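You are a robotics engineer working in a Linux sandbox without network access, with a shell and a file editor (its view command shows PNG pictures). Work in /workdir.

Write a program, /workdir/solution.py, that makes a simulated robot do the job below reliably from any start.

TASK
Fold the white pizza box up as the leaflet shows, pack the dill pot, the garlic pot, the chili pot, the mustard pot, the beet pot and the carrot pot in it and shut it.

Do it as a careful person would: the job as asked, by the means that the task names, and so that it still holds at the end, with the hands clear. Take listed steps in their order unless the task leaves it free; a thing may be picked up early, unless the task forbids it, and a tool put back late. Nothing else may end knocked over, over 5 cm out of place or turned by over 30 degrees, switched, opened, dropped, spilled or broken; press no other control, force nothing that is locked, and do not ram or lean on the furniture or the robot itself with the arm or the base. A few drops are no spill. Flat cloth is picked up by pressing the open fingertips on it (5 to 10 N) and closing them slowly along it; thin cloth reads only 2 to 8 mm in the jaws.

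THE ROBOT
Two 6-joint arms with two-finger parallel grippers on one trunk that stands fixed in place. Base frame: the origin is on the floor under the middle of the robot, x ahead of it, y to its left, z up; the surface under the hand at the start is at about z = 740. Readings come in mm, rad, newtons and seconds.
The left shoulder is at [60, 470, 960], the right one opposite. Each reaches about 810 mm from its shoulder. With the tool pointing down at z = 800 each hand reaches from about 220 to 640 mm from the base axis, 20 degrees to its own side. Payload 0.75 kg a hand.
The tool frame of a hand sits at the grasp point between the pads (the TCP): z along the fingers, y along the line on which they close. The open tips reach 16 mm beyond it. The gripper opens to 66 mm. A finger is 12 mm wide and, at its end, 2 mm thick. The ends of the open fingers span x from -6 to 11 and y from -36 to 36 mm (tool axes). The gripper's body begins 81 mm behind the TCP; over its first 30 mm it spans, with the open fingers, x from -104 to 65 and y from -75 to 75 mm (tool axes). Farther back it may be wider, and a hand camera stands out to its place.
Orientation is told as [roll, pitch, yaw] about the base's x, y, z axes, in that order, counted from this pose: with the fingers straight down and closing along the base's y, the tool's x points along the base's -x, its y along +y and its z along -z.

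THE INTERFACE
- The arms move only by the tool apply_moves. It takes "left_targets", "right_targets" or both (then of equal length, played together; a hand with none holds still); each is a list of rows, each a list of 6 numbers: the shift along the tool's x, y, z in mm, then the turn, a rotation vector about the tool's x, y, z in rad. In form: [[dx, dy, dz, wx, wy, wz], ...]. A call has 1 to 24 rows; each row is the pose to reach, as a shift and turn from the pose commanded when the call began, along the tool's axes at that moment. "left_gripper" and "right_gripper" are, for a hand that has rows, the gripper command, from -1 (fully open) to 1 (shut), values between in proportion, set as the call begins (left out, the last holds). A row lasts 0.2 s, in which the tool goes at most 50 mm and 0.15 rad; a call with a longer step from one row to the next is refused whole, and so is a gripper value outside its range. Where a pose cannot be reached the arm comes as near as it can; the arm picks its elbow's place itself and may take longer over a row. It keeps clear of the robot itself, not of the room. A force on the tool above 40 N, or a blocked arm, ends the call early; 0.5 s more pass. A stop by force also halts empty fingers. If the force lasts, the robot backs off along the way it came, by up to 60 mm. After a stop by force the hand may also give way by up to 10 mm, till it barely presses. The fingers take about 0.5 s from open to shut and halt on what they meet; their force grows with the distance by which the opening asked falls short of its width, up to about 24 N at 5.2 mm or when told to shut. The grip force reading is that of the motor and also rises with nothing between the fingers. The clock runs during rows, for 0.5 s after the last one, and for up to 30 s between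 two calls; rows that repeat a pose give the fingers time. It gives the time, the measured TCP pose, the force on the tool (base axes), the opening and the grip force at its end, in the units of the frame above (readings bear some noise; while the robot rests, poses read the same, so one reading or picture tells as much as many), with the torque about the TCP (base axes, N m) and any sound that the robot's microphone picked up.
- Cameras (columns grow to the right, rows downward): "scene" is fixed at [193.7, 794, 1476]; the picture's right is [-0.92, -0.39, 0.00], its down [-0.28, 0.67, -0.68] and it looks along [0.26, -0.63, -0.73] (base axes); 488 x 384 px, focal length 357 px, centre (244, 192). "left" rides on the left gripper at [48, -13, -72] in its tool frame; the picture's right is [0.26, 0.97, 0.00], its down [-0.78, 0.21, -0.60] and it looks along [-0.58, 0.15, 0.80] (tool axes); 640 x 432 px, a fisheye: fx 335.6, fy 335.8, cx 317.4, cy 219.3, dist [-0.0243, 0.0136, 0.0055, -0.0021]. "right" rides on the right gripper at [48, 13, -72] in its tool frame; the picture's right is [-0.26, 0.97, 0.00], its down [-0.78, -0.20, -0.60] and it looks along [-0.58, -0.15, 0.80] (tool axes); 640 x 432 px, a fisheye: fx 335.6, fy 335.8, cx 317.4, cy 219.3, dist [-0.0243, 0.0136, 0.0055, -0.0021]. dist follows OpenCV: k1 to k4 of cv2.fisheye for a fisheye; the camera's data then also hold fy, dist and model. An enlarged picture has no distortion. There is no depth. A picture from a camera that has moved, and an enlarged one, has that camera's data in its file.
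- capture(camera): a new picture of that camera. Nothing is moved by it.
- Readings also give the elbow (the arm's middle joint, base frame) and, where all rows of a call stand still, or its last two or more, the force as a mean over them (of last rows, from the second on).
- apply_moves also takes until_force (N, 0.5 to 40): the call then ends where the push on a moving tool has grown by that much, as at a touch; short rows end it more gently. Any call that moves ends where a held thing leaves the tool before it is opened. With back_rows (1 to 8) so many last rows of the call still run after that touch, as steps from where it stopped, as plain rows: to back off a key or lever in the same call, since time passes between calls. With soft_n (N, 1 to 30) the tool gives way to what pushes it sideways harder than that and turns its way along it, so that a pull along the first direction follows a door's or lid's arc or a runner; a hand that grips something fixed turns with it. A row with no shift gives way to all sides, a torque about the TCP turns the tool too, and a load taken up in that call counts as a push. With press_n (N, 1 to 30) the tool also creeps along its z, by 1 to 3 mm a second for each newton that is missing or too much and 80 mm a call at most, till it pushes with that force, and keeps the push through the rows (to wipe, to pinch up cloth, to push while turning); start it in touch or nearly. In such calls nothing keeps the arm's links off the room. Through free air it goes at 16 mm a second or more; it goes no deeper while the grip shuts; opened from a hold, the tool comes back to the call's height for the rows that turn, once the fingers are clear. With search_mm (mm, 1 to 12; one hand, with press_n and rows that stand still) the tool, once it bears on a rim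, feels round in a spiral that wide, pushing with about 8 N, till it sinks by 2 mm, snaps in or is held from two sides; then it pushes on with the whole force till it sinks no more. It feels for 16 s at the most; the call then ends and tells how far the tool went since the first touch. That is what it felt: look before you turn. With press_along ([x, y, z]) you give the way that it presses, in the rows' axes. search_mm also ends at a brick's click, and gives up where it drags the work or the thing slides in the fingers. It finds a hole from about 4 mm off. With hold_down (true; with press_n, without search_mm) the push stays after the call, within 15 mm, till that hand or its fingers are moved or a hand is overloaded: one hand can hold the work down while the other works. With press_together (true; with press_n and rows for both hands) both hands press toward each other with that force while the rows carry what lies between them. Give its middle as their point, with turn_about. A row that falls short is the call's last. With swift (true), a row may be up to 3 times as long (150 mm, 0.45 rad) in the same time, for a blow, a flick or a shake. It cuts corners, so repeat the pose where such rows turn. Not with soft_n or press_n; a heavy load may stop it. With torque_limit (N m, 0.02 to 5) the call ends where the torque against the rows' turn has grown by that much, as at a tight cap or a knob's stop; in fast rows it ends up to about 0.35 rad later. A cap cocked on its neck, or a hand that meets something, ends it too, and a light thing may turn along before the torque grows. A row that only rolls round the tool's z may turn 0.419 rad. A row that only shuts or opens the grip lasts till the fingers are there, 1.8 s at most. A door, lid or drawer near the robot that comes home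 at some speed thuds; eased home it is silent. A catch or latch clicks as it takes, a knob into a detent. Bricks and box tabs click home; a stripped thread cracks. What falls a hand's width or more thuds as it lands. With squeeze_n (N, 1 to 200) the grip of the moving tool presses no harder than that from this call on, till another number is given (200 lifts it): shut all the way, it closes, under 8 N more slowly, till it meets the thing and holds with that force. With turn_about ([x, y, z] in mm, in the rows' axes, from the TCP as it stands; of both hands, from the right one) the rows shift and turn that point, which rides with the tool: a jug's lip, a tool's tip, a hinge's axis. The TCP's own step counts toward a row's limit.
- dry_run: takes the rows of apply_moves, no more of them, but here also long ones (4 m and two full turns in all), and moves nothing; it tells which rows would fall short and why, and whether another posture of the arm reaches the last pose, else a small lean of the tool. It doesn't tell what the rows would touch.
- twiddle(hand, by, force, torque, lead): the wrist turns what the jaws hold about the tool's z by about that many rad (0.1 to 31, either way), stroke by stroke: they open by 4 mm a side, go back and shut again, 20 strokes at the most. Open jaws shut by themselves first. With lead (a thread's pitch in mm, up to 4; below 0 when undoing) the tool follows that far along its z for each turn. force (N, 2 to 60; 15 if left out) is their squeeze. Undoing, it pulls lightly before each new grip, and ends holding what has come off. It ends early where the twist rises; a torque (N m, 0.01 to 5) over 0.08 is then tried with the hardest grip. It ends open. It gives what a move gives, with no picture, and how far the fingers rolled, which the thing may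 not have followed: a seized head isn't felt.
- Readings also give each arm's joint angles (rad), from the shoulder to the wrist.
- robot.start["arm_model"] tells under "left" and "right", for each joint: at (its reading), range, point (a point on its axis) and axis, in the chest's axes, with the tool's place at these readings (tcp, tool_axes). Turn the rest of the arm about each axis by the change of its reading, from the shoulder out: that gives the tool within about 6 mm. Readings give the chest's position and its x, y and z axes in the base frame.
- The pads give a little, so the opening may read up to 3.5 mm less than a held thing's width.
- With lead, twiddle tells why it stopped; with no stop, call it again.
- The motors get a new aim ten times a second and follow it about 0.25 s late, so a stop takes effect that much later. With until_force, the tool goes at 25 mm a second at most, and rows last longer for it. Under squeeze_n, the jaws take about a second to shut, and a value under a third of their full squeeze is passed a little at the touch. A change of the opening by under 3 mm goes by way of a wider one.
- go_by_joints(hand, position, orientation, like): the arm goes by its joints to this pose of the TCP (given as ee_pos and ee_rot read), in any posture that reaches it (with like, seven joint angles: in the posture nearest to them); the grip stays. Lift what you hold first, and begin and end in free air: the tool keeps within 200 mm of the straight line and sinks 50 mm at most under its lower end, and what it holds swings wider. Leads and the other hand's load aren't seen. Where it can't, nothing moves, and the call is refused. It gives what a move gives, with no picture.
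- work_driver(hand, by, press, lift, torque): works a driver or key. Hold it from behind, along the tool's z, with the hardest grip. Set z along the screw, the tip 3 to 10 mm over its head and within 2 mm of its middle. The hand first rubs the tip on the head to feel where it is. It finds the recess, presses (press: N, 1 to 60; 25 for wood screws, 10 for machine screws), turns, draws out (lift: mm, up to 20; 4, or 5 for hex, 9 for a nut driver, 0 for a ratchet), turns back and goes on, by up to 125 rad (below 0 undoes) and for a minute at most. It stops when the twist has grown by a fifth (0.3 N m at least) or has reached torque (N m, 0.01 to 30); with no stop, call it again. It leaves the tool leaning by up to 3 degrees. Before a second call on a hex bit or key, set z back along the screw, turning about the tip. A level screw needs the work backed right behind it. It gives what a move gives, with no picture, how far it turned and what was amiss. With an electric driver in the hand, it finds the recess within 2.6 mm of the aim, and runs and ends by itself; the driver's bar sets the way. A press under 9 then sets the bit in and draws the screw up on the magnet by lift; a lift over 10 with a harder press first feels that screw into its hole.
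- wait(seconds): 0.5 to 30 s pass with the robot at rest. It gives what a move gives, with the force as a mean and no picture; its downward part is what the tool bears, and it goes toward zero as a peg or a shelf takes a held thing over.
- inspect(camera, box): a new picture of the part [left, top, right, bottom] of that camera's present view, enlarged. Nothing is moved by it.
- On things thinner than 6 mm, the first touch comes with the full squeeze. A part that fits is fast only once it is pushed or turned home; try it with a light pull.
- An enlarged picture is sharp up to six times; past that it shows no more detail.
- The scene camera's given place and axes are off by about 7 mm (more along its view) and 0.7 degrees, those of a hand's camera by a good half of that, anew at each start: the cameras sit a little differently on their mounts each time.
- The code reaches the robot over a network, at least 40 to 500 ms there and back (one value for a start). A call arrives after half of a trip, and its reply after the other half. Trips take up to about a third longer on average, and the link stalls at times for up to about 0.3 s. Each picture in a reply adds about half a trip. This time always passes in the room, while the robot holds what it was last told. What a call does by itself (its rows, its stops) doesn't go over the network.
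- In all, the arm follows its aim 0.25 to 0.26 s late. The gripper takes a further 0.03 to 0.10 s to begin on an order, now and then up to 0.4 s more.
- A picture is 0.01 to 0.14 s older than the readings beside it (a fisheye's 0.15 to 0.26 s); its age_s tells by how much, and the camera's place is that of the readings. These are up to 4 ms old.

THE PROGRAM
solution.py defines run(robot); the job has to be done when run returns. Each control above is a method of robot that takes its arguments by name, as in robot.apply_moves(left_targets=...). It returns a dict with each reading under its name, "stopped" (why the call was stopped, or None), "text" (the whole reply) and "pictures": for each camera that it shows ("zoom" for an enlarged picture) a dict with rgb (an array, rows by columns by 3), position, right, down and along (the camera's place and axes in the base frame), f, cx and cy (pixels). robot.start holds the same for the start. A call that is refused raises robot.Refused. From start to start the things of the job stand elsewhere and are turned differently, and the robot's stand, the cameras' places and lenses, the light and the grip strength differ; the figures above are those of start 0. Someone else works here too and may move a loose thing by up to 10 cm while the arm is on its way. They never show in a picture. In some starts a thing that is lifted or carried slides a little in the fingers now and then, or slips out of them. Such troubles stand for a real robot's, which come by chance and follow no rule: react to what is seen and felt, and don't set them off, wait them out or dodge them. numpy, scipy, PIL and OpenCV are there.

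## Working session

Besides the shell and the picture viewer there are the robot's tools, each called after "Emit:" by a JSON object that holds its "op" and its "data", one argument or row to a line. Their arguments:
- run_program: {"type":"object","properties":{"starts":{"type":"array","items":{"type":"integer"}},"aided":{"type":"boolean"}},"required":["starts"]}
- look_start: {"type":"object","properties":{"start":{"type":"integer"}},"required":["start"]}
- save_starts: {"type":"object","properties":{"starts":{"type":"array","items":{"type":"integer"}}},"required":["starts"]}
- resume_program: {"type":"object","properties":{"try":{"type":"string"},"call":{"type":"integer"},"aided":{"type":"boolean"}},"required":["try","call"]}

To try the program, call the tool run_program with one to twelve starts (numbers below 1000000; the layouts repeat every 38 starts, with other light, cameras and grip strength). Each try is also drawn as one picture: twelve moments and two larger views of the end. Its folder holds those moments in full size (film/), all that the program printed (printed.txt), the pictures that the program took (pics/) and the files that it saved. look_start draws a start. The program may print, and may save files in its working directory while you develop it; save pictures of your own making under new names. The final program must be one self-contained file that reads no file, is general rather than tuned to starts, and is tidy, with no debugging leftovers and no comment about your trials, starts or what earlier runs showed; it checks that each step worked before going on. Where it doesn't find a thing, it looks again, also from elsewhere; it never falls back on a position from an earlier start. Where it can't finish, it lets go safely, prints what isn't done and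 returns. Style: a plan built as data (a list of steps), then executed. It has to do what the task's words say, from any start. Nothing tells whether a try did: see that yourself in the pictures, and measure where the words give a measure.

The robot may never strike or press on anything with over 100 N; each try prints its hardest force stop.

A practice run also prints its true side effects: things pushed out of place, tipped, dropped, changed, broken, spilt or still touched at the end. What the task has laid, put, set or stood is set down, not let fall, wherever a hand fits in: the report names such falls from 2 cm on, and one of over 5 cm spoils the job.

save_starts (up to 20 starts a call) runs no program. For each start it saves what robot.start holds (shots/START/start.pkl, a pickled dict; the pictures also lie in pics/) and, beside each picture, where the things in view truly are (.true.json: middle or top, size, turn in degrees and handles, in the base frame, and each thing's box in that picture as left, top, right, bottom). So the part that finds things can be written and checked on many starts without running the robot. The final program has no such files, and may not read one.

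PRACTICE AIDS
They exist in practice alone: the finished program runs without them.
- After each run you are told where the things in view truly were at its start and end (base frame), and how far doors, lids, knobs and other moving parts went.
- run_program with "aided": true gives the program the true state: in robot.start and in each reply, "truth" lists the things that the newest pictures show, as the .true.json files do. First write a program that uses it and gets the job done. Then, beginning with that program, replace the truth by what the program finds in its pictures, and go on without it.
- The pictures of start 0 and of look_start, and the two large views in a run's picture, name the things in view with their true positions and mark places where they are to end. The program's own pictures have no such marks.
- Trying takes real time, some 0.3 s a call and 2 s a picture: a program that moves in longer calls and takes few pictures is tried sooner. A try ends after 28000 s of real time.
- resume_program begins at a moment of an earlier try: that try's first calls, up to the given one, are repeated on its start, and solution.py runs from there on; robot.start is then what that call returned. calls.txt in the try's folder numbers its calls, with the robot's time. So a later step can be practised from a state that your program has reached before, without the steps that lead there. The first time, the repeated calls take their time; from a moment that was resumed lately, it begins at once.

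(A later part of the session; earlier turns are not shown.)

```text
truly, at the end (base frame, mm): white pizza box middle [415.0, 207.0, 741.0], turned -5.0 degrees; white pizza box inside top [415.0, 209.0, 743.0], turned -5.0 degrees; cone sieve middle [330.0, -365.0, 769.0], turned -90.0 degrees; wiper cage middle [340.0, -240.0, 768.0], turned -70.0 degrees; white pizza box back wall middle [423.0, 299.0, 766.0], turned to 87.7 degrees (shut 90.0, open 0.0); white pizza box lid middle [415.0, 214.0, 786.0], turned to 94.5 degrees (shut 90.0, open 0.0); white pizza box left lid wing middle [334.0, 218.0, 767.0], turned to 92.8 degrees (shut 90.0, open 0.0); white pizza box left side middle [329.0, 214.0, 766.0], turned to 89.6 degrees (shut 90.0, open 0.0); spouted bowl middle [499.0, -310.0, 773.0], turned -90.0 degrees; orange seal ring middle [300.0, -463.0, 744.0], turned -90.0 degrees; white pizza box wall top middle [407.0, 119.0, 790.0], turned to 88.2 degrees (shut 90.0, open 0.0); white pizza box right side middle [501.0, 200.0, 766.0], turned to 89.6 degrees (shut 90.0, open 0.0); white pizza box inner wall middle [408.0, 123.0, 766.0], turned to 91.0 degrees (shut 90.0, open 0.0); white pizza box front wall middle [407.0, 116.0, 766.0], turned to 89.4 degrees (shut 90.0, open 0.0); strainer stand middle [460.0, -525.0, 793.0], turned -90.0 degrees; pizza box leaflet middle [700.0, 263.0, 873.0], turned -93.0 degrees
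truly, parts that move: white pizza box left side turns from 90 (shut) to 0 (open) degrees: 0 at the start, 0 to 145.3 on the way, 89.6 at the end; white pizza box back wall turns from 90 (shut) to 0 (open) degrees: -0 at the start, -0.5 to 87.7 on the way, 87.7 at the end; white pizza box inner wall turns from 90 (shut) to 0 (open) degrees: 0 at the start, -0.2 to 132.7 on the way, 91 at the end; white pizza box front wall turns from 90 (shut) to 0 (open) degrees: -0 at the start, -3.5 to 91.5 on the way, 89.4 at the end; white pizza box right side turns from 90 (shut) to 0 (open) degrees: 0 at the start, 0 to 142.9 on the way, 89.6 at the end; white pizza box left back ear turns from 90 (shut) to 0 (open) degrees: 0 at the start, -25.8 to 146.8 on the way, 89.4 at the end; white pizza box left front ear turns from 90 (shut) to 0 (open) degrees: -0 at the start, -25.8 to 135.5 on the way, 89.6 at the end; white pizza box left lid wing turns from 90 (shut) to 0 (open) degrees: 0 at the start, 0 to 156.7 on the way, 92.8 at the end
Trouble (fold up one side wall): the finger did not come down on the card
Trouble (fold up one side wall): the side wall is not in the fingers
The box is folded, packed and shut.

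start 127: the program ran to its end; ended at 2944 s after 1773 calls; force stops 3, the hardest at 40 N; side effects: none; picture: runs/072_start127/film.png
truly, at the start (base frame, mm): white pizza box middle [459.0, 187.0, 741.0], turned -32.0 degrees; dill pot middle [447.0, -111.0, 752.0], turned 32.0 degrees; white pizza box inside top [460.0, 188.0, 743.0], turned -32.0 degrees; garlic pot middle [283.0, -229.0, 752.0], turned -8.0 degrees; chili pot middle [379.0, -228.0, 752.0], turned -107.0 degrees; mustard pot middle [363.0, -114.0, 752.0], turned 88.0 degrees; beet pot middle [522.0, -53.0, 752.0], turned -152.0 degrees; carrot pot middle [537.0, -160.0, 752.0], turned -87.0 degrees; white pizza box left front ear middle [303.0, 145.0, 741.0], turned to -0.0 degrees (shut 90.0, open 0.0); white pizza box wall top middle [384.0, 65.0, 741.0], turned to -0.0 degrees (shut 90.0, open 0.0); white pizza box front wall middle [398.0, 88.0, 741.0], turned to -0.0 degrees (shut 90.0, open 0.0); wiper cage middle [340.0, -390.0, 768.0], turned -70.0 degrees; white pizza box inner wall middle [370.0, 42.0, 741.0], turned to 0.0 degrees (shut 90.0, open 0.0); white pizza box left side middle [365.0, 245.0, 741.0], turned to 0.0 degrees (shut 90.0, open 0.0); white pizza box right front ear middle [491.0, 29.0, 741.0], turned to -0.0 degrees (shut 90.0, open 0.0); spouted bowl middle [499.0, -460.0, 773.0], turned -90.0 degrees
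truly, at the end (base frame, mm): white pizza box middle [402.0, 194.0, 741.0], turned -5.0 degrees; white pizza box inside top [402.0, 196.0, 743.0], turned -5.0 degrees; wiper cage middle [340.0, -390.0, 768.0], turned -70.0 degrees; white pizza box left back ear middle [350.0, 287.0, 766.0], turned to 89.5 degrees (shut 90.0, open 0.0); white pizza box back wall middle [410.0, 286.0, 766.0], turned to 88.1 degrees (shut 90.0, open 0.0); white pizza box lid middle [402.0, 200.0, 786.0], turned to 94.1 degrees (shut 90.0, open 0.0); white pizza box left lid wing middle [321.0, 205.0, 767.0], turned to 92.4 degrees (shut 90.0, open 0.0); white pizza box left side middle [316.0, 202.0, 766.0], turned to 89.6 degrees (shut 90.0, open 0.0); cone sieve middle [330.0, -515.0, 769.0], turned -90.0 degrees; white pizza box wall top middle [394.0, 106.0, 790.0], turned to 86.2 degrees (shut 90.0, open 0.0); white pizza box right side middle [488.0, 186.0, 766.0], turned to 89.6 degrees (shut 90.0, open 0.0); white pizza box inner wall middle [394.0, 109.0, 766.0], turned to 93.0 degrees (shut 90.0, open 0.0); white pizza box front wall middle [394.0, 102.0, 766.0], turned to 89.4 degrees (shut 90.0, open 0.0); spouted bowl middle [499.0, -460.0, 773.0], turned -90.0 degrees; flat lid middle [310.0, 591.0, 764.0], turned -87.0 degrees; flat lid middle [392.0, 594.0, 764.0], turned -88.0 degrees
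truly, parts that move: white pizza box left front ear turns from 90 (shut) to 0 (open) degrees: -0 at the start, -13.5 to 139.2 on the way, 89.6 at the end; white pizza box wall top turns from 90 (shut) to 0 (open) degrees: -0 at the start, -0.9 to 88.9 on the way, 86.2 at the end; white pizza box front wall turns from 90 (shut) to 0 (open) degrees: -0 at the start, -0.3 to 96.1 on the way, 89.4 at the end; white pizza box inner wall turns from 90 (shut) to 0 (open) degrees: 0 at the start, -0.2 to 142.5 on the way, 93 at the end; white pizza box left side turns from 90 (shut) to 0 (open) degrees: 0 at the start, 0 to 141 on the way, 89.6 at the end; white pizza box right front ear turns from 90 (shut) to 0 (open) degrees: -0 at the start, -7.1 to 134.6 on the way, 89.6 at the end; white pizza box back wall turns from 90 (shut) to 0 (open) degrees: -0 at the start, -0.7 to 88.1 on the way, 88.1 at the end; white pizza box left back ear turns from 90 (shut) to 0 (open) degrees: 0 at the start, -13.5 to 151.3 on the way, 89.5 at the end
Trouble (pack the six pots): the mustard pot is not in the fingers
The box is folded, packed and shut.

start 128: the program ran to its end; ended at 2920 s after 1773 calls; force stops 1, the hardest at 40 N; side effects: none; picture: runs/072_start128/film.png
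truly, at the start (base frame, mm): white pizza box middle [450.0, 65.0, 741.0], turned 10.0 degrees; dill pot middle [430.0, -200.0, 752.0], turned 166.0 degrees; white pizza box inside top [450.0, 66.0, 743.0], turned 10.0 degrees; garlic pot middle [287.0, -143.0, 752.0], turned 102.0 degrees; chili pot middle [277.0, -63.0, 752.0], turned -139.0 degrees; mustard pot middle [598.0, -139.0, 752.0], turned 112.0 degrees; beet pot middle [459.0, -267.0, 752.0], turned -1.0 degrees; carrot pot middle [613.0, -266.0, 752.0], turned 88.0 degrees; wiper cage middle [340.0, -340.0, 768.0], turned -70.0 degrees; spouted bowl middle [499.0, -410.0, 773.0], turned -90.0 degrees; white pizza box left side middle [341.0, 45.0, 741.0], turned to 0.0 degrees (shut 90.0, open 0.0); cone sieve middle [330.0, -465.0, 769.0], turned -90.0 degrees; white pizza box left front ear middle [362.0, -70.0, 741.0], turned to -0.0 degrees (shut 90.0, open 0.0); white pizza box left back ear middle [321.0, 159.0, 741.0], turned to 0.0 degrees (shut 90.0, open 0.0); white pizza box front wall middle [470.0, -49.0, 741.0], turned to -0.0 degrees (shut 90.0, open 0.0); white pizza box wall top middle [475.0, -76.0, 741.0], turned to -0.0 degrees (shut 90.0, open 0.0)
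truly, at the end (base frame, mm): white pizza box middle [395.0, 206.0, 741.0], turned -4.0 degrees; white pizza box inside top [395.0, 208.0, 743.0], turned -4.0 degrees; wiper cage middle [340.0, -340.0, 768.0], turned -70.0 degrees; white pizza box lid middle [395.0, 213.0, 786.0], turned to 94.3 degrees (shut 90.0, open 0.0); white pizza box back wall middle [401.0, 298.0, 766.0], turned to 87.9 degrees (shut 90.0, open 0.0); white pizza box left lid wing middle [314.0, 216.0, 767.0], turned to 92.5 degrees (shut 90.0, open 0.0); white pizza box left side middle [308.0, 212.0, 766.0], turned to 89.6 degrees (shut 90.0, open 0.0); cone sieve middle [330.0, -465.0, 769.0], turned -90.0 degrees; white pizza box wall top middle [389.0, 118.0, 790.0], turned to 88.7 degrees (shut 90.0, open 0.0); white pizza box right side middle [481.0, 200.0, 766.0], turned to 89.6 degrees (shut 90.0, open 0.0); spouted bowl middle [499.0, -410.0, 773.0], turned -90.0 degrees; white pizza box inner wall middle [389.0, 122.0, 766.0], turned to 90.5 degrees (shut 90.0, open 0.0); white pizza box front wall middle [389.0, 114.0, 766.0], turned to 89.4 degrees (shut 90.0, open 0.0); orange seal ring middle [300.0, -563.0, 744.0], turned -90.0 degrees; flat lid middle [308.0, 622.0, 764.0], turned -90.0 degrees; flat lid middle [392.0, 622.0, 764.0], turned -90.0 degrees
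truly, parts that move: white pizza box left side turns from 90 (shut) to 0 (open) degrees: 0 at the start, 0 to 143.2 on the way, 89.6 at the end; white pizza box left front ear turns from 90 (shut) to 0 (open) degrees: -0 at the start, -19.9 to 135.4 on the way, 89.6 at the end; white pizza box left back ear turns from 90 (shut) to 0 (open) degrees: 0 at the start, -19.8 to 148.7 on the way, 89.4 at the end; white pizza box front wall turns from 90 (shut) to 0 (open) degrees: -0 at the start, -0.3 to 93.1 on the way, 89.4 at the end; white pizza box wall top turns from 90 (shut) to 0 (open) degrees: -0 at the start, -0.6 to 91.7 on the way, 88.7 at the end; white pizza box back wall turns from 90 (shut) to 0 (open) degrees: -0 at the start, -0.9 to 87.9 on the way, 87.9 at the end; white pizza box left lid wing turns from 90 (shut) to 0 (open) degrees: 0 at the start, 0 to 155.9 on the way, 92.5 at the end; white pizza box lid turns from 90 (shut) to 0 (open) degrees: 0 at the start, -1.5 to 94.3 on the way, 94.3 at the end
The box is folded, packed and shut.

start 129: the program ran to its end; ended at 3126 s after 1729 calls; force stops 2, the hardest at 41 N; side effects: none; picture: runs/072_start129/film.png
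truly, at the start (base frame, mm): white pizza box middle [395.0, 236.0, 741.0], turned -11.0 degrees; dill pot middle [514.0, -20.0, 752.0], turned -24.0 degrees; white pizza box inside top [396.0, 237.0, 743.0], turned -11.0 degrees; garlic pot middle [583.0, -192.0, 752.0], turned -119.0 degrees; chili pot middle [393.0, -92.0, 752.0], turned 168.0 degrees; mustard pot middle [468.0, -202.0, 752.0], turned -83.0 degrees; beet pot middle [368.0, -21.0, 752.0], turned 66.0 degrees; carrot pot middle [496.0, -120.0, 752.0], turned 120.0 degrees; wiper cage middle [340.0, -290.0, 768.0], turned -70.0 degrees; white pizza box front wall middle [374.0, 122.0, 741.0], turned to -0.0 degrees (shut 90.0, open 0.0); white pizza box wall top middle [369.0, 95.0, 741.0], turned to -0.0 degrees (shut 90.0, open 0.0); white pizza box inner wall middle [364.0, 68.0, 741.0], turned to 0.0 degrees (shut 90.0, open 0.0); white pizza box left front ear middle [265.0, 140.0, 741.0], turned to -0.0 degrees (shut 90.0, open 0.0); white pizza box left side middle [286.0, 256.0, 741.0], turned to 0.0 degrees (shut 90.0, open 0.0); white pizza box right front ear middle [482.0, 100.0, 741.0], turned to -0.0 degrees (shut 90.0, open 0.0); spouted bowl middle [499.0, -360.0, 773.0], turned -90.0 degrees
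truly, at the end (base frame, mm): white pizza box middle [408.0, 198.0, 741.0], turned -7.0 degrees; white pizza box inside top [408.0, 200.0, 743.0], turned -7.0 degrees; wiper cage middle [340.0, -290.0, 768.0], turned -70.0 degrees; white pizza box left back ear middle [359.0, 293.0, 766.0], turned to 89.6 degrees (shut 90.0, open 0.0); cone sieve middle [330.0, -415.0, 769.0], turned -90.0 degrees; white pizza box lid middle [409.0, 205.0, 786.0], turned to 94.5 degrees (shut 90.0, open 0.0); white pizza box back wall middle [418.0, 290.0, 766.0], turned to 87.6 degrees (shut 90.0, open 0.0); white pizza box left side middle [322.0, 208.0, 766.0], turned to 89.6 degrees (shut 90.0, open 0.0); spouted bowl middle [499.0, -360.0, 773.0], turned -90.0 degrees; white pizza box wall top middle [398.0, 110.0, 790.0], turned to 88.1 degrees (shut 90.0, open 0.0); white pizza box right side middle [494.0, 188.0, 766.0], turned to 89.6 degrees (shut 90.0, open 0.0); white pizza box inner wall middle [398.0, 114.0, 766.0], turned to 91.1 degrees (shut 90.0, open 0.0); orange seal ring middle [300.0, -513.0, 744.0], turned -90.0 degrees; white pizza box front wall middle [397.0, 107.0, 766.0], turned to 89.4 degrees (shut 90.0, open 0.0); strainer stand middle [460.0, -575.0, 793.0], turned -90.0 degrees; flat lid middle [308.0, 672.0, 764.0], turned -90.0 degrees
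truly, parts that move: white pizza box front wall turns from 90 (shut) to 0 (open) degrees: -0 at the start, -1.8 to 92.3 on the way, 89.4 at the end; white pizza box wall top turns from 90 (shut) to 0 (open) degrees: -0 at the start, -0.8 to 91.3 on the way, 88.1 at the end; white pizza box inner wall turns from 90 (shut) to 0 (open) degrees: 0 at the start, -0.2 to 137.2 on the way, 91.1 at the end; white pizza box left front ear turns from 90 (shut) to 0 (open) degrees: -0 at the start, -19.2 to 133.5 on the way, 89.6 at the end; white pizza box left side turns from 90 (shut) to 0 (open) degrees: 0 at the start, 0 to 142.9 on the way, 89.6 at the end; white pizza box right front ear turns from 90 (shut) to 0 (open) degrees: -0 at the start, -7 to 137.3 on the way, 89.6 at the end; white pizza box left back ear turns from 90 (shut) to 0 (open) degrees: 0 at the start, -19.1 to 148.3 on the way, 89.6 at the end; white pizza box back wall turns from 90 (shut) to 0 (open) degrees: -0 at the start, -0.5 to 87.6 on the way, 87.6 at the end
The box is folded, packed and shut.

start 130: the program ran to its end; ended at 2965 s after 1780 calls; force stops 2, the hardest at 40 N; side effects: none; picture: runs/072_start130/film.png
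truly, at the start (base frame, mm): white pizza box middle [429.0, 230.0, 741.0], turned 14.0 degrees; dill pot middle [282.0, -14.0, 752.0], turned 158.0 degrees; white pizza box inside top [429.0, 232.0, 743.0], turned 14.0 degrees; garlic pot middle [367.0, -178.0, 752.0], turned -29.0 degrees; chili pot middle [540.0, 1.0, 752.0], turned 104.0 degrees; mustard pot middle [532.0, -130.0, 752.0], turned 147.0 degrees; beet pot middle [507.0, -227.0, 752.0], turned -178.0 degrees; carrot pot middle [376.0, -71.0, 752.0], turned 127.0 degrees; white pizza box left front ear middle [351.0, 89.0, 741.0], turned to -0.0 degrees (shut 90.0, open 0.0); white pizza box left side middle [322.0, 203.0, 741.0], turned to 0.0 degrees (shut 90.0, open 0.0); juice cup middle [310.0, -710.0, 767.0], turned -90.0 degrees; white pizza box front wall middle [458.0, 118.0, 741.0], turned to -0.0 degrees (shut 90.0, open 0.0); white pizza box wall top middle [464.0, 91.0, 741.0], turned to -0.0 degrees (shut 90.0, open 0.0); white pizza box inner wall middle [471.0, 65.0, 741.0], turned to 0.0 degrees (shut 90.0, open 0.0); white pizza box left back ear middle [294.0, 315.0, 741.0], turned to 0.0 degrees (shut 90.0, open 0.0); strainer stand middle [460.0, -575.0, 793.0], turned -90.0 degrees
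truly, at the end (base frame, mm): white pizza box middle [403.0, 201.0, 741.0], turned -4.0 degrees; white pizza box inside top [403.0, 203.0, 743.0], turned -4.0 degrees; wiper cage middle [340.0, -290.0, 768.0], turned -70.0 degrees; white pizza box back wall middle [410.0, 293.0, 766.0], turned to 87.5 degrees (shut 90.0, open 0.0); white pizza box lid middle [404.0, 208.0, 786.0], turned to 94.7 degrees (shut 90.0, open 0.0); cone sieve middle [330.0, -415.0, 769.0], turned -90.0 degrees; white pizza box left lid wing middle [322.0, 212.0, 767.0], turned to 90.6 degrees (shut 90.0, open 0.0); white pizza box left side middle [317.0, 207.0, 766.0], turned to 89.6 degrees (shut 90.0, open 0.0); spouted bowl middle [499.0, -360.0, 773.0], turned -90.0 degrees; white pizza box wall top middle [396.0, 113.0, 790.0], turned to 88.4 degrees (shut 90.0, open 0.0); white pizza box right side middle [489.0, 194.0, 766.0], turned to 89.6 degrees (shut 90.0, open 0.0); white pizza box inner wall middle [397.0, 116.0, 766.0], turned to 90.8 degrees (shut 90.0, open 0.0); white pizza box front wall middle [396.0, 109.0, 766.0], turned to 89.4 degrees (shut 90.0, open 0.0); orange seal ring middle [300.0, -513.0, 744.0], turned -90.0 degrees; strainer stand middle [460.0, -575.0, 793.0], turned -90.0 degrees; flat lid middle [308.0, 672.0, 764.0], turned -90.0 degrees
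truly, parts that move: white pizza box left front ear turns from 90 (shut) to 0 (open) degrees: -0 at the start, -18.4 to 133.4 on the way, 89.9 at the end; white pizza box left side turns from 90 (shut) to 0 (open) degrees: 0 at the start, 0 to 142.7 on the way, 89.6 at the end; white pizza box front wall turns from 90 (shut) to 0 (open) degrees: -0 at the start, -1.1 to 95.2 on the way, 89.4 at the end; white pizza box wall top turns from 90 (shut) to 0 (open) degrees: -0 at the start, -0.6 to 91.2 on the way, 88.4 at the end; white pizza box inner wall turns from 90 (shut) to 0 (open) degrees: 0 at the start, -0.2 to 144.3 on the way, 90.8 at the end; white pizza box left back ear turns from 90 (shut) to 0 (open) degrees: 0 at the start, -18.4 to 150.2 on the way, 89.5 at the end; white pizza box back wall turns from 90 (shut) to 0 (open) degrees: -0 at the start, -0.4 to 87.5 on the way, 87.5 at the end; white pizza box right side turns from 90 (shut) to 0 (open) degrees: 0 at the start, 0 to 137.8 on the way, 89.6 at the end
The box is folded, packed and shut.

start 131: the program ran to its end; ended at 3576 s after 1733 calls; force stops 2, the hardest at 40 N; side effects: none; picture: runs/072_start131/film.png
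truly, at the start (base frame, mm): white pizza box middle [477.0, 135.0, 741.0], turned -1.0 degrees; dill pot middle [391.0, -207.0, 752.0], turned -134.0 degrees; white pizza box inside top [477.0, 137.0, 743.0], turned -1.0 degrees; garlic pot middle [652.0, -153.0, 752.0], turned 170.0 degrees; chili pot middle [342.0, -74.0, 752.0], turned -87.0 degrees; mustard pot middle [538.0, -152.0, 752.0], turned -48.0 degrees; beet pot middle [289.0, -228.0, 752.0], turned 65.0 degrees; carrot pot middle [536.0, -263.0, 752.0], turned -152.0 degrees; white pizza box left front ear middle [364.0, 20.0, 741.0], turned to -0.0 degrees (shut 90.0, open 0.0); white pizza box left side middle [366.0, 137.0, 741.0], turned to 0.0 degrees (shut 90.0, open 0.0); white pizza box front wall middle [475.0, 19.0, 741.0], turned to -0.0 degrees (shut 90.0, open 0.0); white pizza box wall top middle [474.0, -8.0, 741.0], turned to -0.0 degrees (shut 90.0, open 0.0); white pizza box inner wall middle [474.0, -35.0, 741.0], turned to 0.0 degrees (shut 90.0, open 0.0); white pizza box left back ear middle [368.0, 252.0, 741.0], turned to 0.0 degrees (shut 90.0, open 0.0); white pizza box back wall middle [479.0, 251.0, 741.0], turned to -0.0 degrees (shut 90.0, open 0.0); white pizza box right front ear middle [585.0, 16.0, 741.0], turned to -0.0 degrees (shut 90.0, open 0.0)
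truly, at the end (base frame, mm): white pizza box middle [399.0, 202.0, 741.0], turned -3.0 degrees; white pizza box inside top [399.0, 204.0, 743.0], turned -3.0 degrees; wiper cage middle [340.0, -340.0, 768.0], turned -70.0 degrees; white pizza box left back ear middle [343.0, 293.0, 766.0], turned to 89.4 degrees (shut 90.0, open 0.0); white pizza box back wall middle [403.0, 295.0, 766.0], turned to 87.5 degrees (shut 90.0, open 0.0); white pizza box lid middle [399.0, 209.0, 786.0], turned to 94.7 degrees (shut 90.0, open 0.0); white pizza box left lid wing middle [318.0, 210.0, 767.0], turned to 91.7 degrees (shut 90.0, open 0.0); white pizza box left side middle [312.0, 206.0, 766.0], turned to 89.6 degrees (shut 90.0, open 0.0); cone sieve middle [330.0, -465.0, 769.0], turned -90.0 degrees; white pizza box wall top middle [395.0, 114.0, 790.0], turned to 88.4 degrees (shut 90.0, open 0.0); white pizza box right lid wing middle [480.0, 203.0, 767.0], turned to 91.1 degrees (shut 90.0, open 0.0); white pizza box right side middle [485.0, 198.0, 766.0], turned to 89.6 degrees (shut 90.0, open 0.0); spouted bowl middle [499.0, -410.0, 773.0], turned -90.0 degrees; white pizza box inner wall middle [395.0, 117.0, 766.0], turned to 90.8 degrees (shut 90.0, open 0.0); white pizza box front wall middle [394.0, 110.0, 766.0], turned to 89.4 degrees (shut 90.0, open 0.0); orange seal ring middle [300.0, -563.0, 744.0], turned -90.0 degrees
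truly, parts that move: white pizza box left front ear turns from 90 (shut) to 0 (open) degrees: -0 at the start, -16.7 to 135 on the way, 89.6 at the end; white pizza box left side turns from 90 (shut) to 0 (open) degrees: 0 at the start, 0 to 142 on the way, 89.6 at the end; white pizza box front wall turns from 90 (shut) to 0 (open) degrees: -0 at the start, -1.4 to 92.2 on the way, 89.4 at the end; white pizza box wall top turns from 90 (shut) to 0 (open) degrees: -0 at the start, -0.2 to 91.3 on the way, 88.4 at the end; white pizza box inner wall turns from 90 (shut) to 0 (open) degrees: 0 at the start, -0.4 to 135.1 on the way, 90.8 at the end; white pizza box left back ear turns from 90 (shut) to 0 (open) degrees: 0 at the start, -16.7 to 150 on the way, 89.4 at the end; white pizza box back wall turns from 90 (shut) to 0 (open) degrees: -0 at the start, -0.5 to 87.5 on the way, 87.5 at the end; white pizza box right front ear turns from 90 (shut) to 0 (open) degrees: -0 at the start, -8.1 to 137.1 on the way, 89.6 at the end
The box is folded, packed and shut.

start 132: the program ran to its end; ended at 2752 s after 1656 calls; force stops 0; side effects: none; picture: runs/072_start132/film.png
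truly, at the start (base frame, mm): white pizza box middle [403.0, 110.0, 741.0], turned 30.0 degrees; dill pot middle [389.0, -166.0, 752.0], turned 125.0 degrees; white pizza box inside top [402.0, 111.0, 743.0], turned 30.0 degrees; garlic pot middle [305.0, -173.0, 752.0], turned -116.0 degrees; chili pot middle [609.0, -229.0, 752.0], turned 58.0 degrees; mustard pot middle [513.0, -221.0, 752.0], turned -167.0 degrees; beet pot middle [610.0, -121.0, 752.0], turned 21.0 degrees; carrot pot middle [478.0, -145.0, 752.0], turned 154.0 degrees; wiper cage middle [340.0, -290.0, 768.0], turned -70.0 degrees; white pizza box left side middle [307.0, 54.0, 741.0], turned to 0.0 degrees (shut 90.0, open 0.0); cone sieve middle [330.0, -415.0, 769.0], turned -90.0 degrees; spouted bowl middle [499.0, -360.0, 773.0], turned -90.0 degrees; white pizza box left back ear middle [249.0, 154.0, 741.0], turned to 0.0 degrees (shut 90.0, open 0.0); white pizza box back wall middle [345.0, 210.0, 741.0], turned to -0.0 degrees (shut 90.0, open 0.0); white pizza box left front ear middle [366.0, -48.0, 741.0], turned to -0.0 degrees (shut 90.0, open 0.0); white pizza box left lid wing middle [201.0, 258.0, 741.0], turned to 0.0 degrees (shut 90.0, open 0.0)
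truly, at the end (base frame, mm): white pizza box middle [411.0, 202.0, 741.0], turned -5.0 degrees; white pizza box inside top [411.0, 204.0, 743.0], turned -5.0 degrees; wiper cage middle [340.0, -290.0, 768.0], turned -70.0 degrees; white pizza box left back ear middle [359.0, 296.0, 766.0], turned to 89.4 degrees (shut 90.0, open 0.0); white pizza box back wall middle [419.0, 295.0, 766.0], turned to 87.5 degrees (shut 90.0, open 0.0); cone sieve middle [330.0, -415.0, 769.0], turned -90.0 degrees; white pizza box lid middle [412.0, 209.0, 786.0], turned to 94.7 degrees (shut 90.0, open 0.0); white pizza box left lid wing middle [331.0, 214.0, 767.0], turned to 91.9 degrees (shut 90.0, open 0.0); white pizza box left side middle [325.0, 210.0, 766.0], turned to 89.6 degrees (shut 90.0, open 0.0); spouted bowl middle [499.0, -360.0, 773.0], turned -90.0 degrees; white pizza box wall top middle [404.0, 114.0, 790.0], turned to 87.7 degrees (shut 90.0, open 0.0); white pizza box right side middle [498.0, 195.0, 766.0], turned to 89.6 degrees (shut 90.0, open 0.0); white pizza box inner wall middle [404.0, 118.0, 766.0], turned to 91.4 degrees (shut 90.0, open 0.0); white pizza box front wall middle [403.0, 111.0, 766.0], turned to 89.4 degrees (shut 90.0, open 0.0); orange seal ring middle [300.0, -513.0, 744.0], turned -90.0 degrees; strainer stand middle [460.0, -575.0, 793.0], turned -90.0 degrees
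truly, parts that move: white pizza box left side turns from 90 (shut) to 0 (open) degrees: 0 at the start, 0 to 142.7 on the way, 89.6 at the end; white pizza box left back ear turns from 90 (shut) to 0 (open) degrees: 0 at the start, -18.4 to 149.9 on the way, 89.4 at the end; white pizza box back wall turns from 90 (shut) to 0 (open) degrees: -0 at the start, -0.6 to 87.5 on the way, 87.5 at the end; white pizza box left front ear turns from 90 (shut) to 0 (open) degrees: -0 at the start, -18.4 to 133.1 on the way, 90 at the end; white pizza box left lid wing turns from 90 (shut) to 0 (open) degrees: 0 at the start, 0 to 154.4 on the way, 91.9 at the end; white pizza box lid turns from 90 (shut) to 0 (open) degrees: -0 at the start, -1.5 to 94.7 on the way, 94.7 at the end; white pizza box right back ear turns from 90 (shut) to 0 (open) degrees: 0 at the start, -7.6 to 155.2 on the way, 89.4 at the end; white pizza box right side turns from 90 (shut) to 0 (open) degrees: 0 at the start, 0 to 138.2 on the way, 89.6 at the end
The box is folded, packed and shut.
```

```bash
cd /workdir && cp solution.py /tmp/final_072.py && cp -r src src_072 && cmp solution.py runs/072_start132/solution.py; ls runs/072_start123 runs/072_start123/film; ls runs/072_start123/pics | tail -8; cat v/mk.py; ls v | tr '\n' ' '
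```

```text
runs/072_start123:
calls.txt
film
film.png
pics
printed.txt
solution.py

runs/072_start123/film:
00_0s.png
01_81s.png
02_185s.png
03_294s.png
04_587s.png
05_891s.png
06_1237s.png
07_1709s.png
08_2334s.png
09_2725s.png
10_3185s.png
11_3562s.png
951_left.json
951_left.png
974_left.json
974_left.png
985_left.json
985_left.png
988_left.json
988_left.png
import sys,cv2,numpy as np
out,cols,sc=sys.argv[1],int(sys.argv[2]),float(sys.argv[3]); I=[]
for f in sys.argv[4:]:
    im=cv2.resize(cv2.imread(f),(int(640*sc),int(432*sc)),interpolation=cv2.INTER_AREA); cv2.putText(im,'/'.join(f.split('/')[-3::2])[-30:],(4,14),0,.45,(0,255,255)); I.append(im)
while len(I)%cols: I.append(I[0]*0)
cv2.imwrite(out,np.vstack([np.hstack(I[i:i+cols]) for i in range(0,len(I),cols)]))
a.png b.png blur.py bowl.py bowl2.py bowl3.py cal2.py cal3.py chk.py chk2.py chk3.py chk4.py chk5.py early.py early2.py ev.py ev2.py ev3.py evp.py m0.txt m1.txt map.py mk.py potdata.py potdata2.py pots2.py rep.py roll.py rolls.py s85.py samp.py scenes0.png scenes12.png scenes24.png scenes36.png seg.sh sum.sh t117.py t117b.py things.pkl things.py tops.py tops2.py tray.py wing.png 
```

```bash
cd /workdir && cat > v/packed.py <<'E'
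import sys,glob,json,re,os; sys.path.insert(0,'/workdir')
import cv2,numpy as np
# per run: the last left-hand picture that shows many saturated pot lids, and the last film frame
B=sys.argv[1]; I=[]; J=[]
for d in sorted(glob.glob(f'/workdir/runs/{B}_start*')):
    fs=sorted(glob.glob(d+'/pics/*_left.png'),key=lambda f:int(os.path.basename(f).split('_')[0]))
    print(d[-3:],[os.path.basename(f).split('_')[0] for f in fs[-12:]])
    J.append(sorted(glob.glob(d+'/film/11_*'))[0])
print(cv2.imread(J[0]).shape, cv2.imread(d+'/film.png').shape)
E
python v/packed.py 072
```

```text
117 ['1669', '1686', '1709', '1725', '1747', '1761', '1764', '1768', '1780', '1785', '1831', '1835']
122 ['1641', '1657', '1681', '1699', '1723', '1737', '1740', '1744', '1757', '1761', '1805', '1809']
123 ['1752', '1768', '1791', '1804', '1830', '1847', '1850', '1854', '1866', '1870', '1915', '1919']
124 ['1616', '1630', '1649', '1666', '1689', '1703', '1706', '1710', '1724', '1728', '1770', '1774']
125 ['1657', '1674', '1696', '1713', '1739', '1758', '1761', '1765', '1778', '1781', '1825', '1830']
126 ['1761', '1777', '1799', '1817', '1838', '1854', '1857', '1862', '1873', '1877', '1919', '1923']
127 ['1679', '1696', '1718', '1732', '1756', '1774', '1777', '1781', '1795', '1799', '1844', '1848']
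128 ['1676', '1692', '1716', '1730', '1754', '1771', '1774', '1778', '1791', '1796', '1843', '1847']
129 ['1638', '1654', '1675', '1690', '1713', '1730', '1734', '1738', '1748', '1752', '1801', '1806']
130 ['1684', '1703', '1728', '1743', '1765', '1781', '1784', '1789', '1802', '1806', '1852', '1857']
131 ['1639', '1655', '1678', '1695', '1719', '1738', '1741', '1745', '1756', '1760', '1807', '1811']
132 ['1565', '1585', '1605', '1620', '1643', '1660', '1663', '1667', '1678', '1682', '1725', '1729']
(400, 640, 3) (1000, 1280, 3)
```

View /workdir/runs/072_start123/film.png

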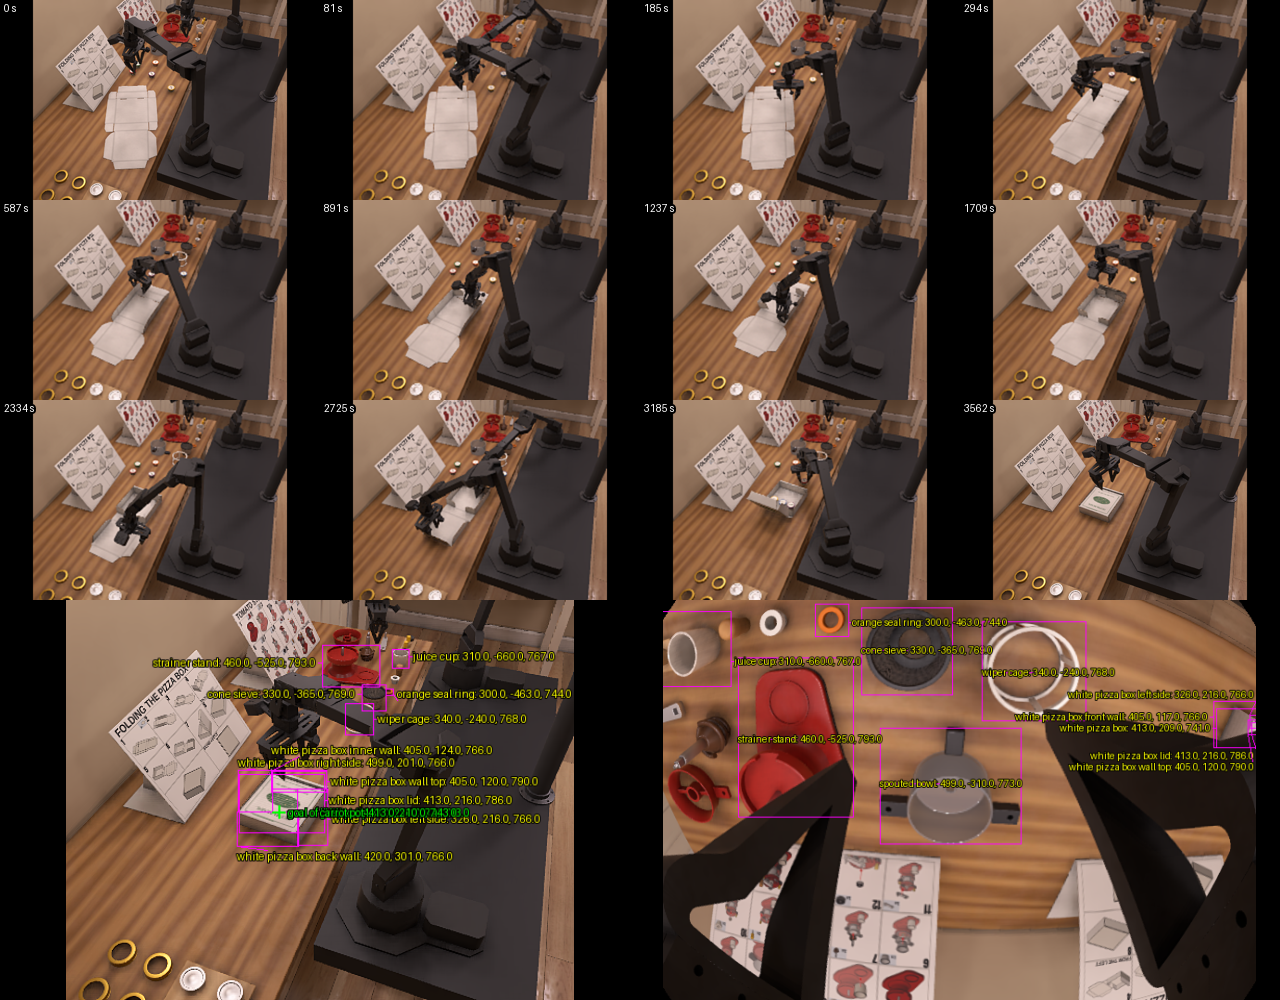

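```bash
cd /workdir && A=""; B=""; for d in runs/072_start*; do f=$(ls $d/pics/*_left.png | awk -F/ '{split($NF,a,"_"); print a[1], $0}' | sort -n | cut -d' ' -f2); A="$A $(echo "$f" | tail -6 | head -1)"; B="$B $(echo "$f" | tail -2 | head -1)"; done; python v/mk.py v/a.png 4 .6 $A; python v/mk.py v/b.png 4 .6 $B; grep -c . runs/072_start123/calls.txt; tail -3 runs/072_start123/calls.txt | cut -c1-200
```

```text
1843
1841 3557.2 s apply_moves
1842 3557.6 s capture
1843 3561.8 s apply_moves
```

View /workdir/v/a.png

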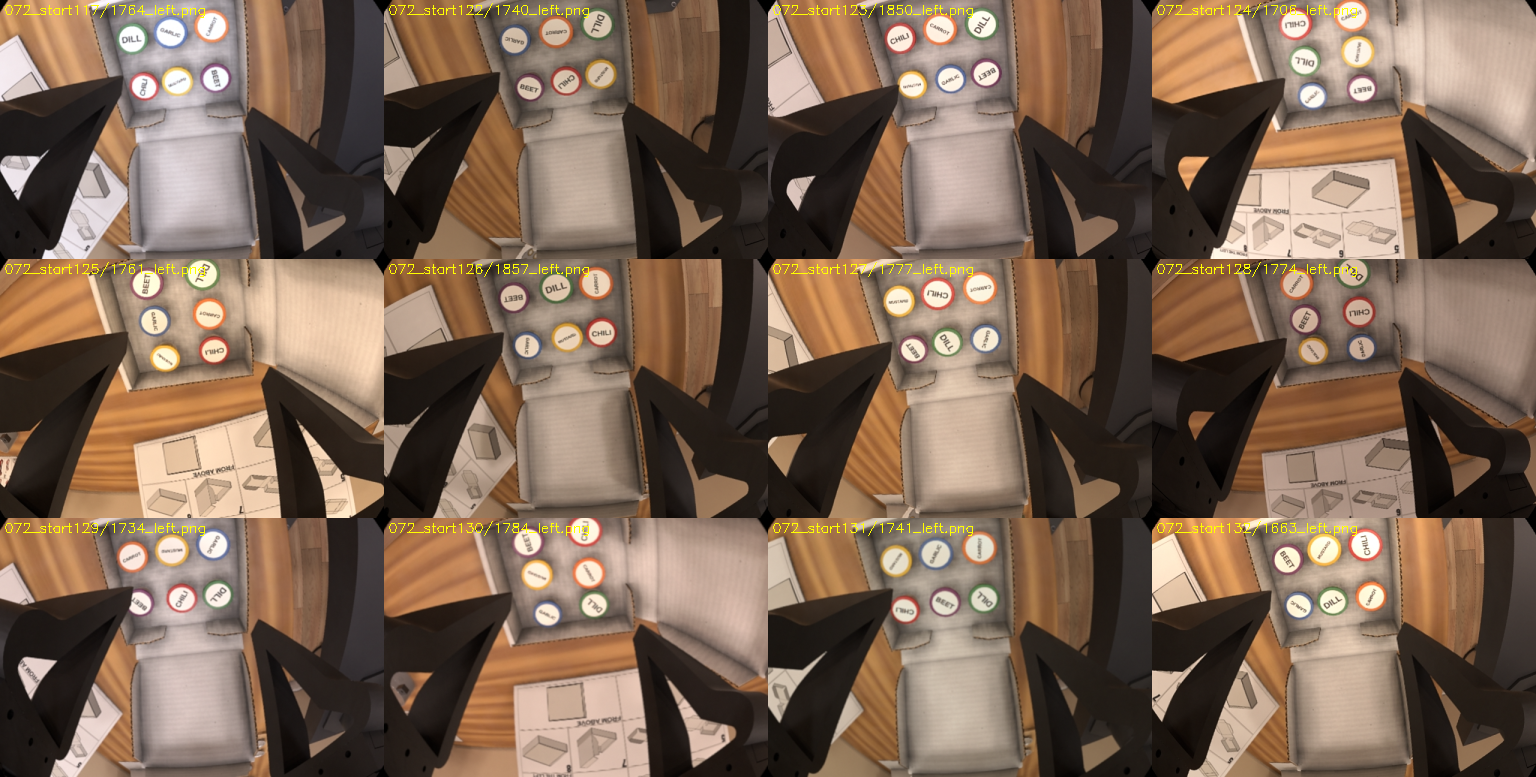

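View /workdir/v/b.png

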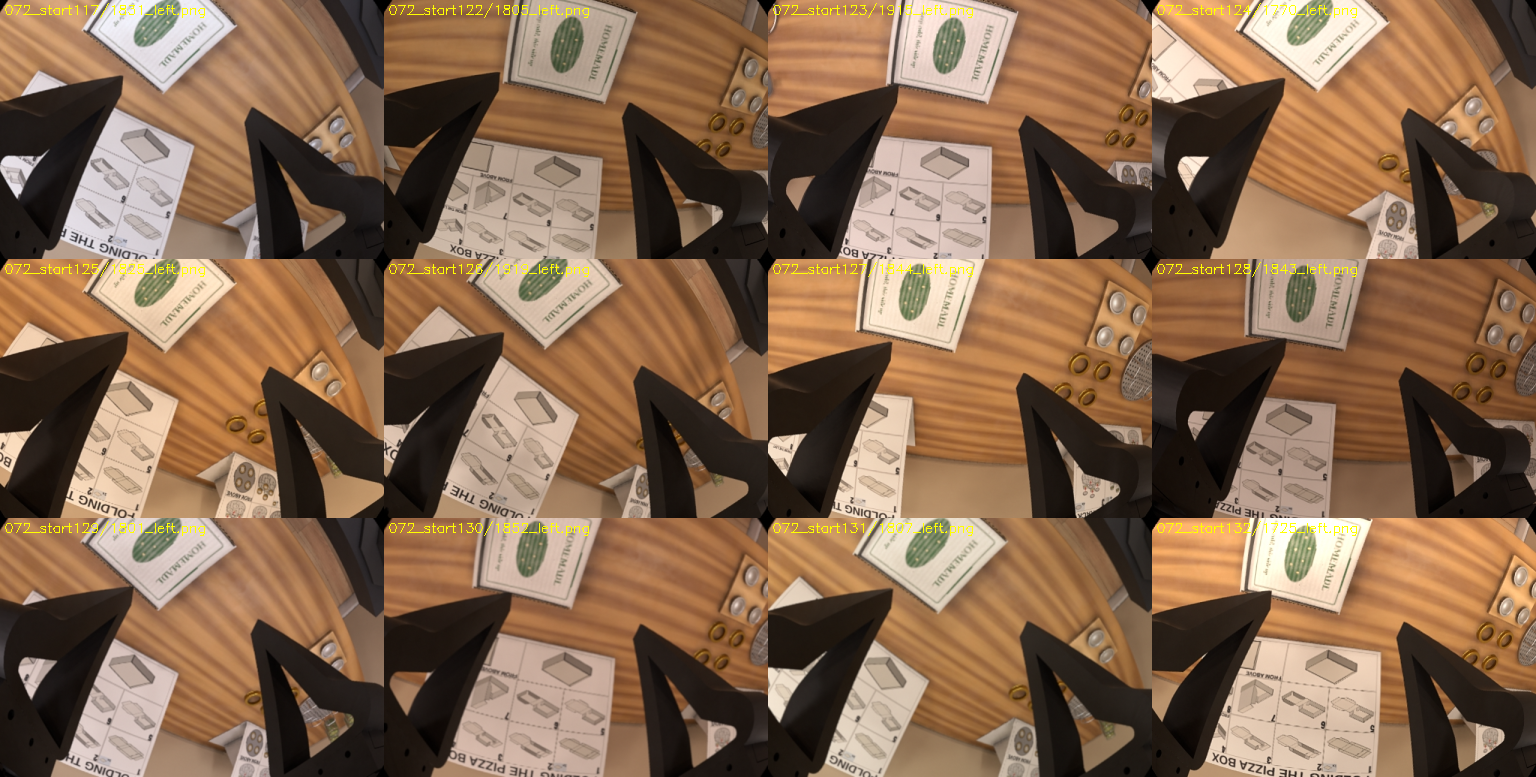

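```bash
cd /workdir && for s in 123 127 126; do echo == $s; cat runs/072_start$s/printed.txt; ls runs/072_start$s/pics/*.png | awk -F/ '{split($NF,a,"_"); print a[1] substr(a[2],1,1)}' | sort -n | tail -48 | tr '\n' ' '; echo; grep -v "apply_moves$\|capture$" runs/072_start$s/calls.txt | head; done; grep -n "open(\|pickle\|truth\|imwrite\|\.json" solution.py; python -m pyflakes solution.py 2>&1 | head
```

```text
== 123
Trouble (roll the inner wall over until its tabs click): the inner wall is not in the fingers
Trouble (pack the six pots): the chili pot is not in the fingers
The box is folded, packed and shut.
1318l 1322l 1344l 1365l 1389l 1419l 1430l 1434l 1461l 1464l 1490l 1512l 1540l 1550l 1553l 1577l 1594l 1605l 1610r 1614r 1618r 1624l 1641l 1645l 1660l 1665r 1682l 1700l 1705r 1718l 1723r 1727r 1730r 1733r 1752l 1768l 1773r 1791l 1804l 1809r 1830l 1847l 1850l 1854l 1866l 1870l 1915l 1919l 
108 216.4 s wait
137 262.6 s wait
176 341.2 s wait
228 431.2 s wait
257 480.3 s wait
296 557.4 s wait
329 614.0 s wait
356 662.4 s wait
382 712.6 s wait
426 789.2 s wait
== 127
Trouble (pack the six pots): the mustard pot is not in the fingers
The box is folded, packed and shut.
1208l 1231l 1251l 1277l 1306l 1321l 1324l 1353l 1356l 1381l 1405l 1434l 1437l 1462l 1479l 1491l 1496r 1500r 1503r 1506r 1519l 1524r 1528r 1531r 1534r 1554l 1572l 1577r 1595l 1613l 1617r 1639l 1655l 1659r 1679l 1696l 1700r 1718l 1732l 1737r 1756l 1774l 1777l 1781l 1795l 1799l 1844l 1848l 
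90 163.5 s wait
115 208.5 s wait
145 247.6 s wait
185 317.4 s wait
237 393.2 s wait
287 461.4 s wait
327 534.2 s wait
359 580.5 s wait
386 622.3 s wait
414 669.1 s wait
== 126
Trouble (fold up one side wall): the finger did not come down on the card
Trouble (fold up one side wall): the side wall is not in the fingers
The box is folded, packed and shut.
1251l 1280l 1294l 1297l 1320l 1323l 1345l 1368l 1394l 1421l 1433l 1437l 1466l 1470l 1495l 1519l 1545l 1574l 1585l 1588l 1613l 1629l 1640l 1645r 1649r 1652r 1658l 1675l 1679l 1694l 1699r 1718l 1735l 1740r 1761l 1777l 1783r 1799l 1817l 1822r 1838l 1854l 1857l 1862l 1873l 1877l 1919l 1923l 
142 251.0 s wait
172 296.3 s wait
178 304.2 s go_by_joints
214 373.8 s wait
259 446.7 s wait
308 526.1 s wait
332 565.4 s wait
362 609.3 s wait
388 658.3 s wait
416 708.1 s wait
python3.13: No module named pyflakes
```

```bash
cd /workdir && a=runs/072_start123/pics; b=runs/072_start127/pics; python v/mk.py v/a.png 4 .6 $a/1705_right.png $a/1718_left.png $a/1723_right.png $a/1733_right.png $b/1496_right.png $b/1506_right.png $b/1524_right.png $b/1534_right.png
```

```text
(no output)
```

View /workdir/v/a.png

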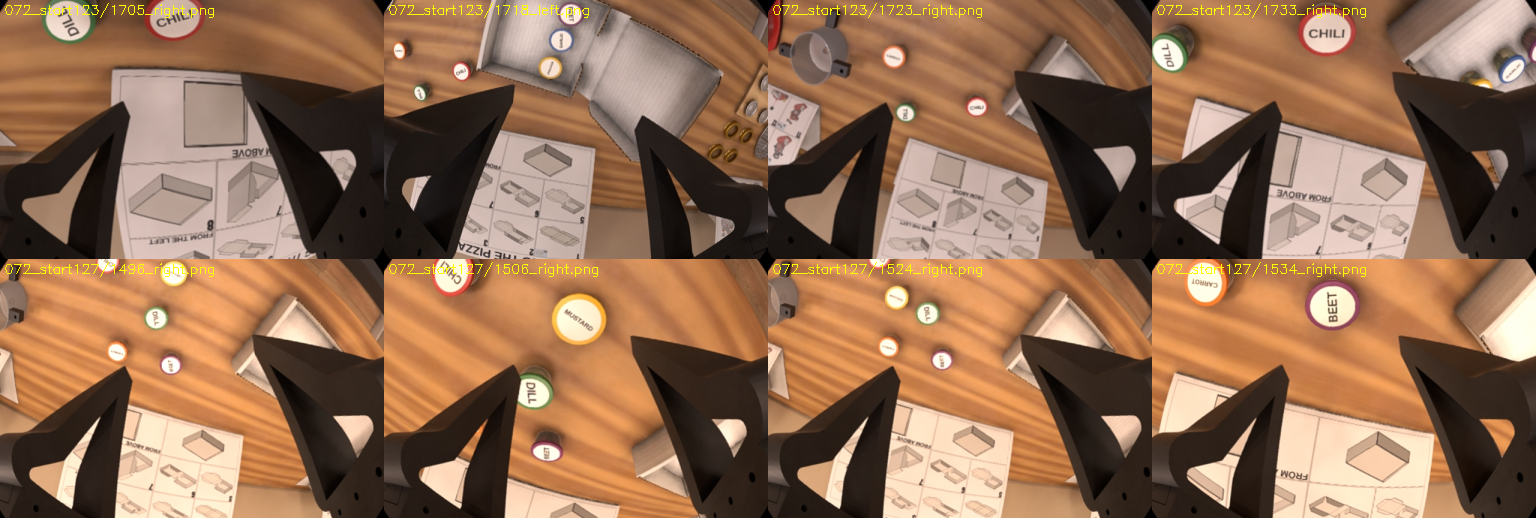

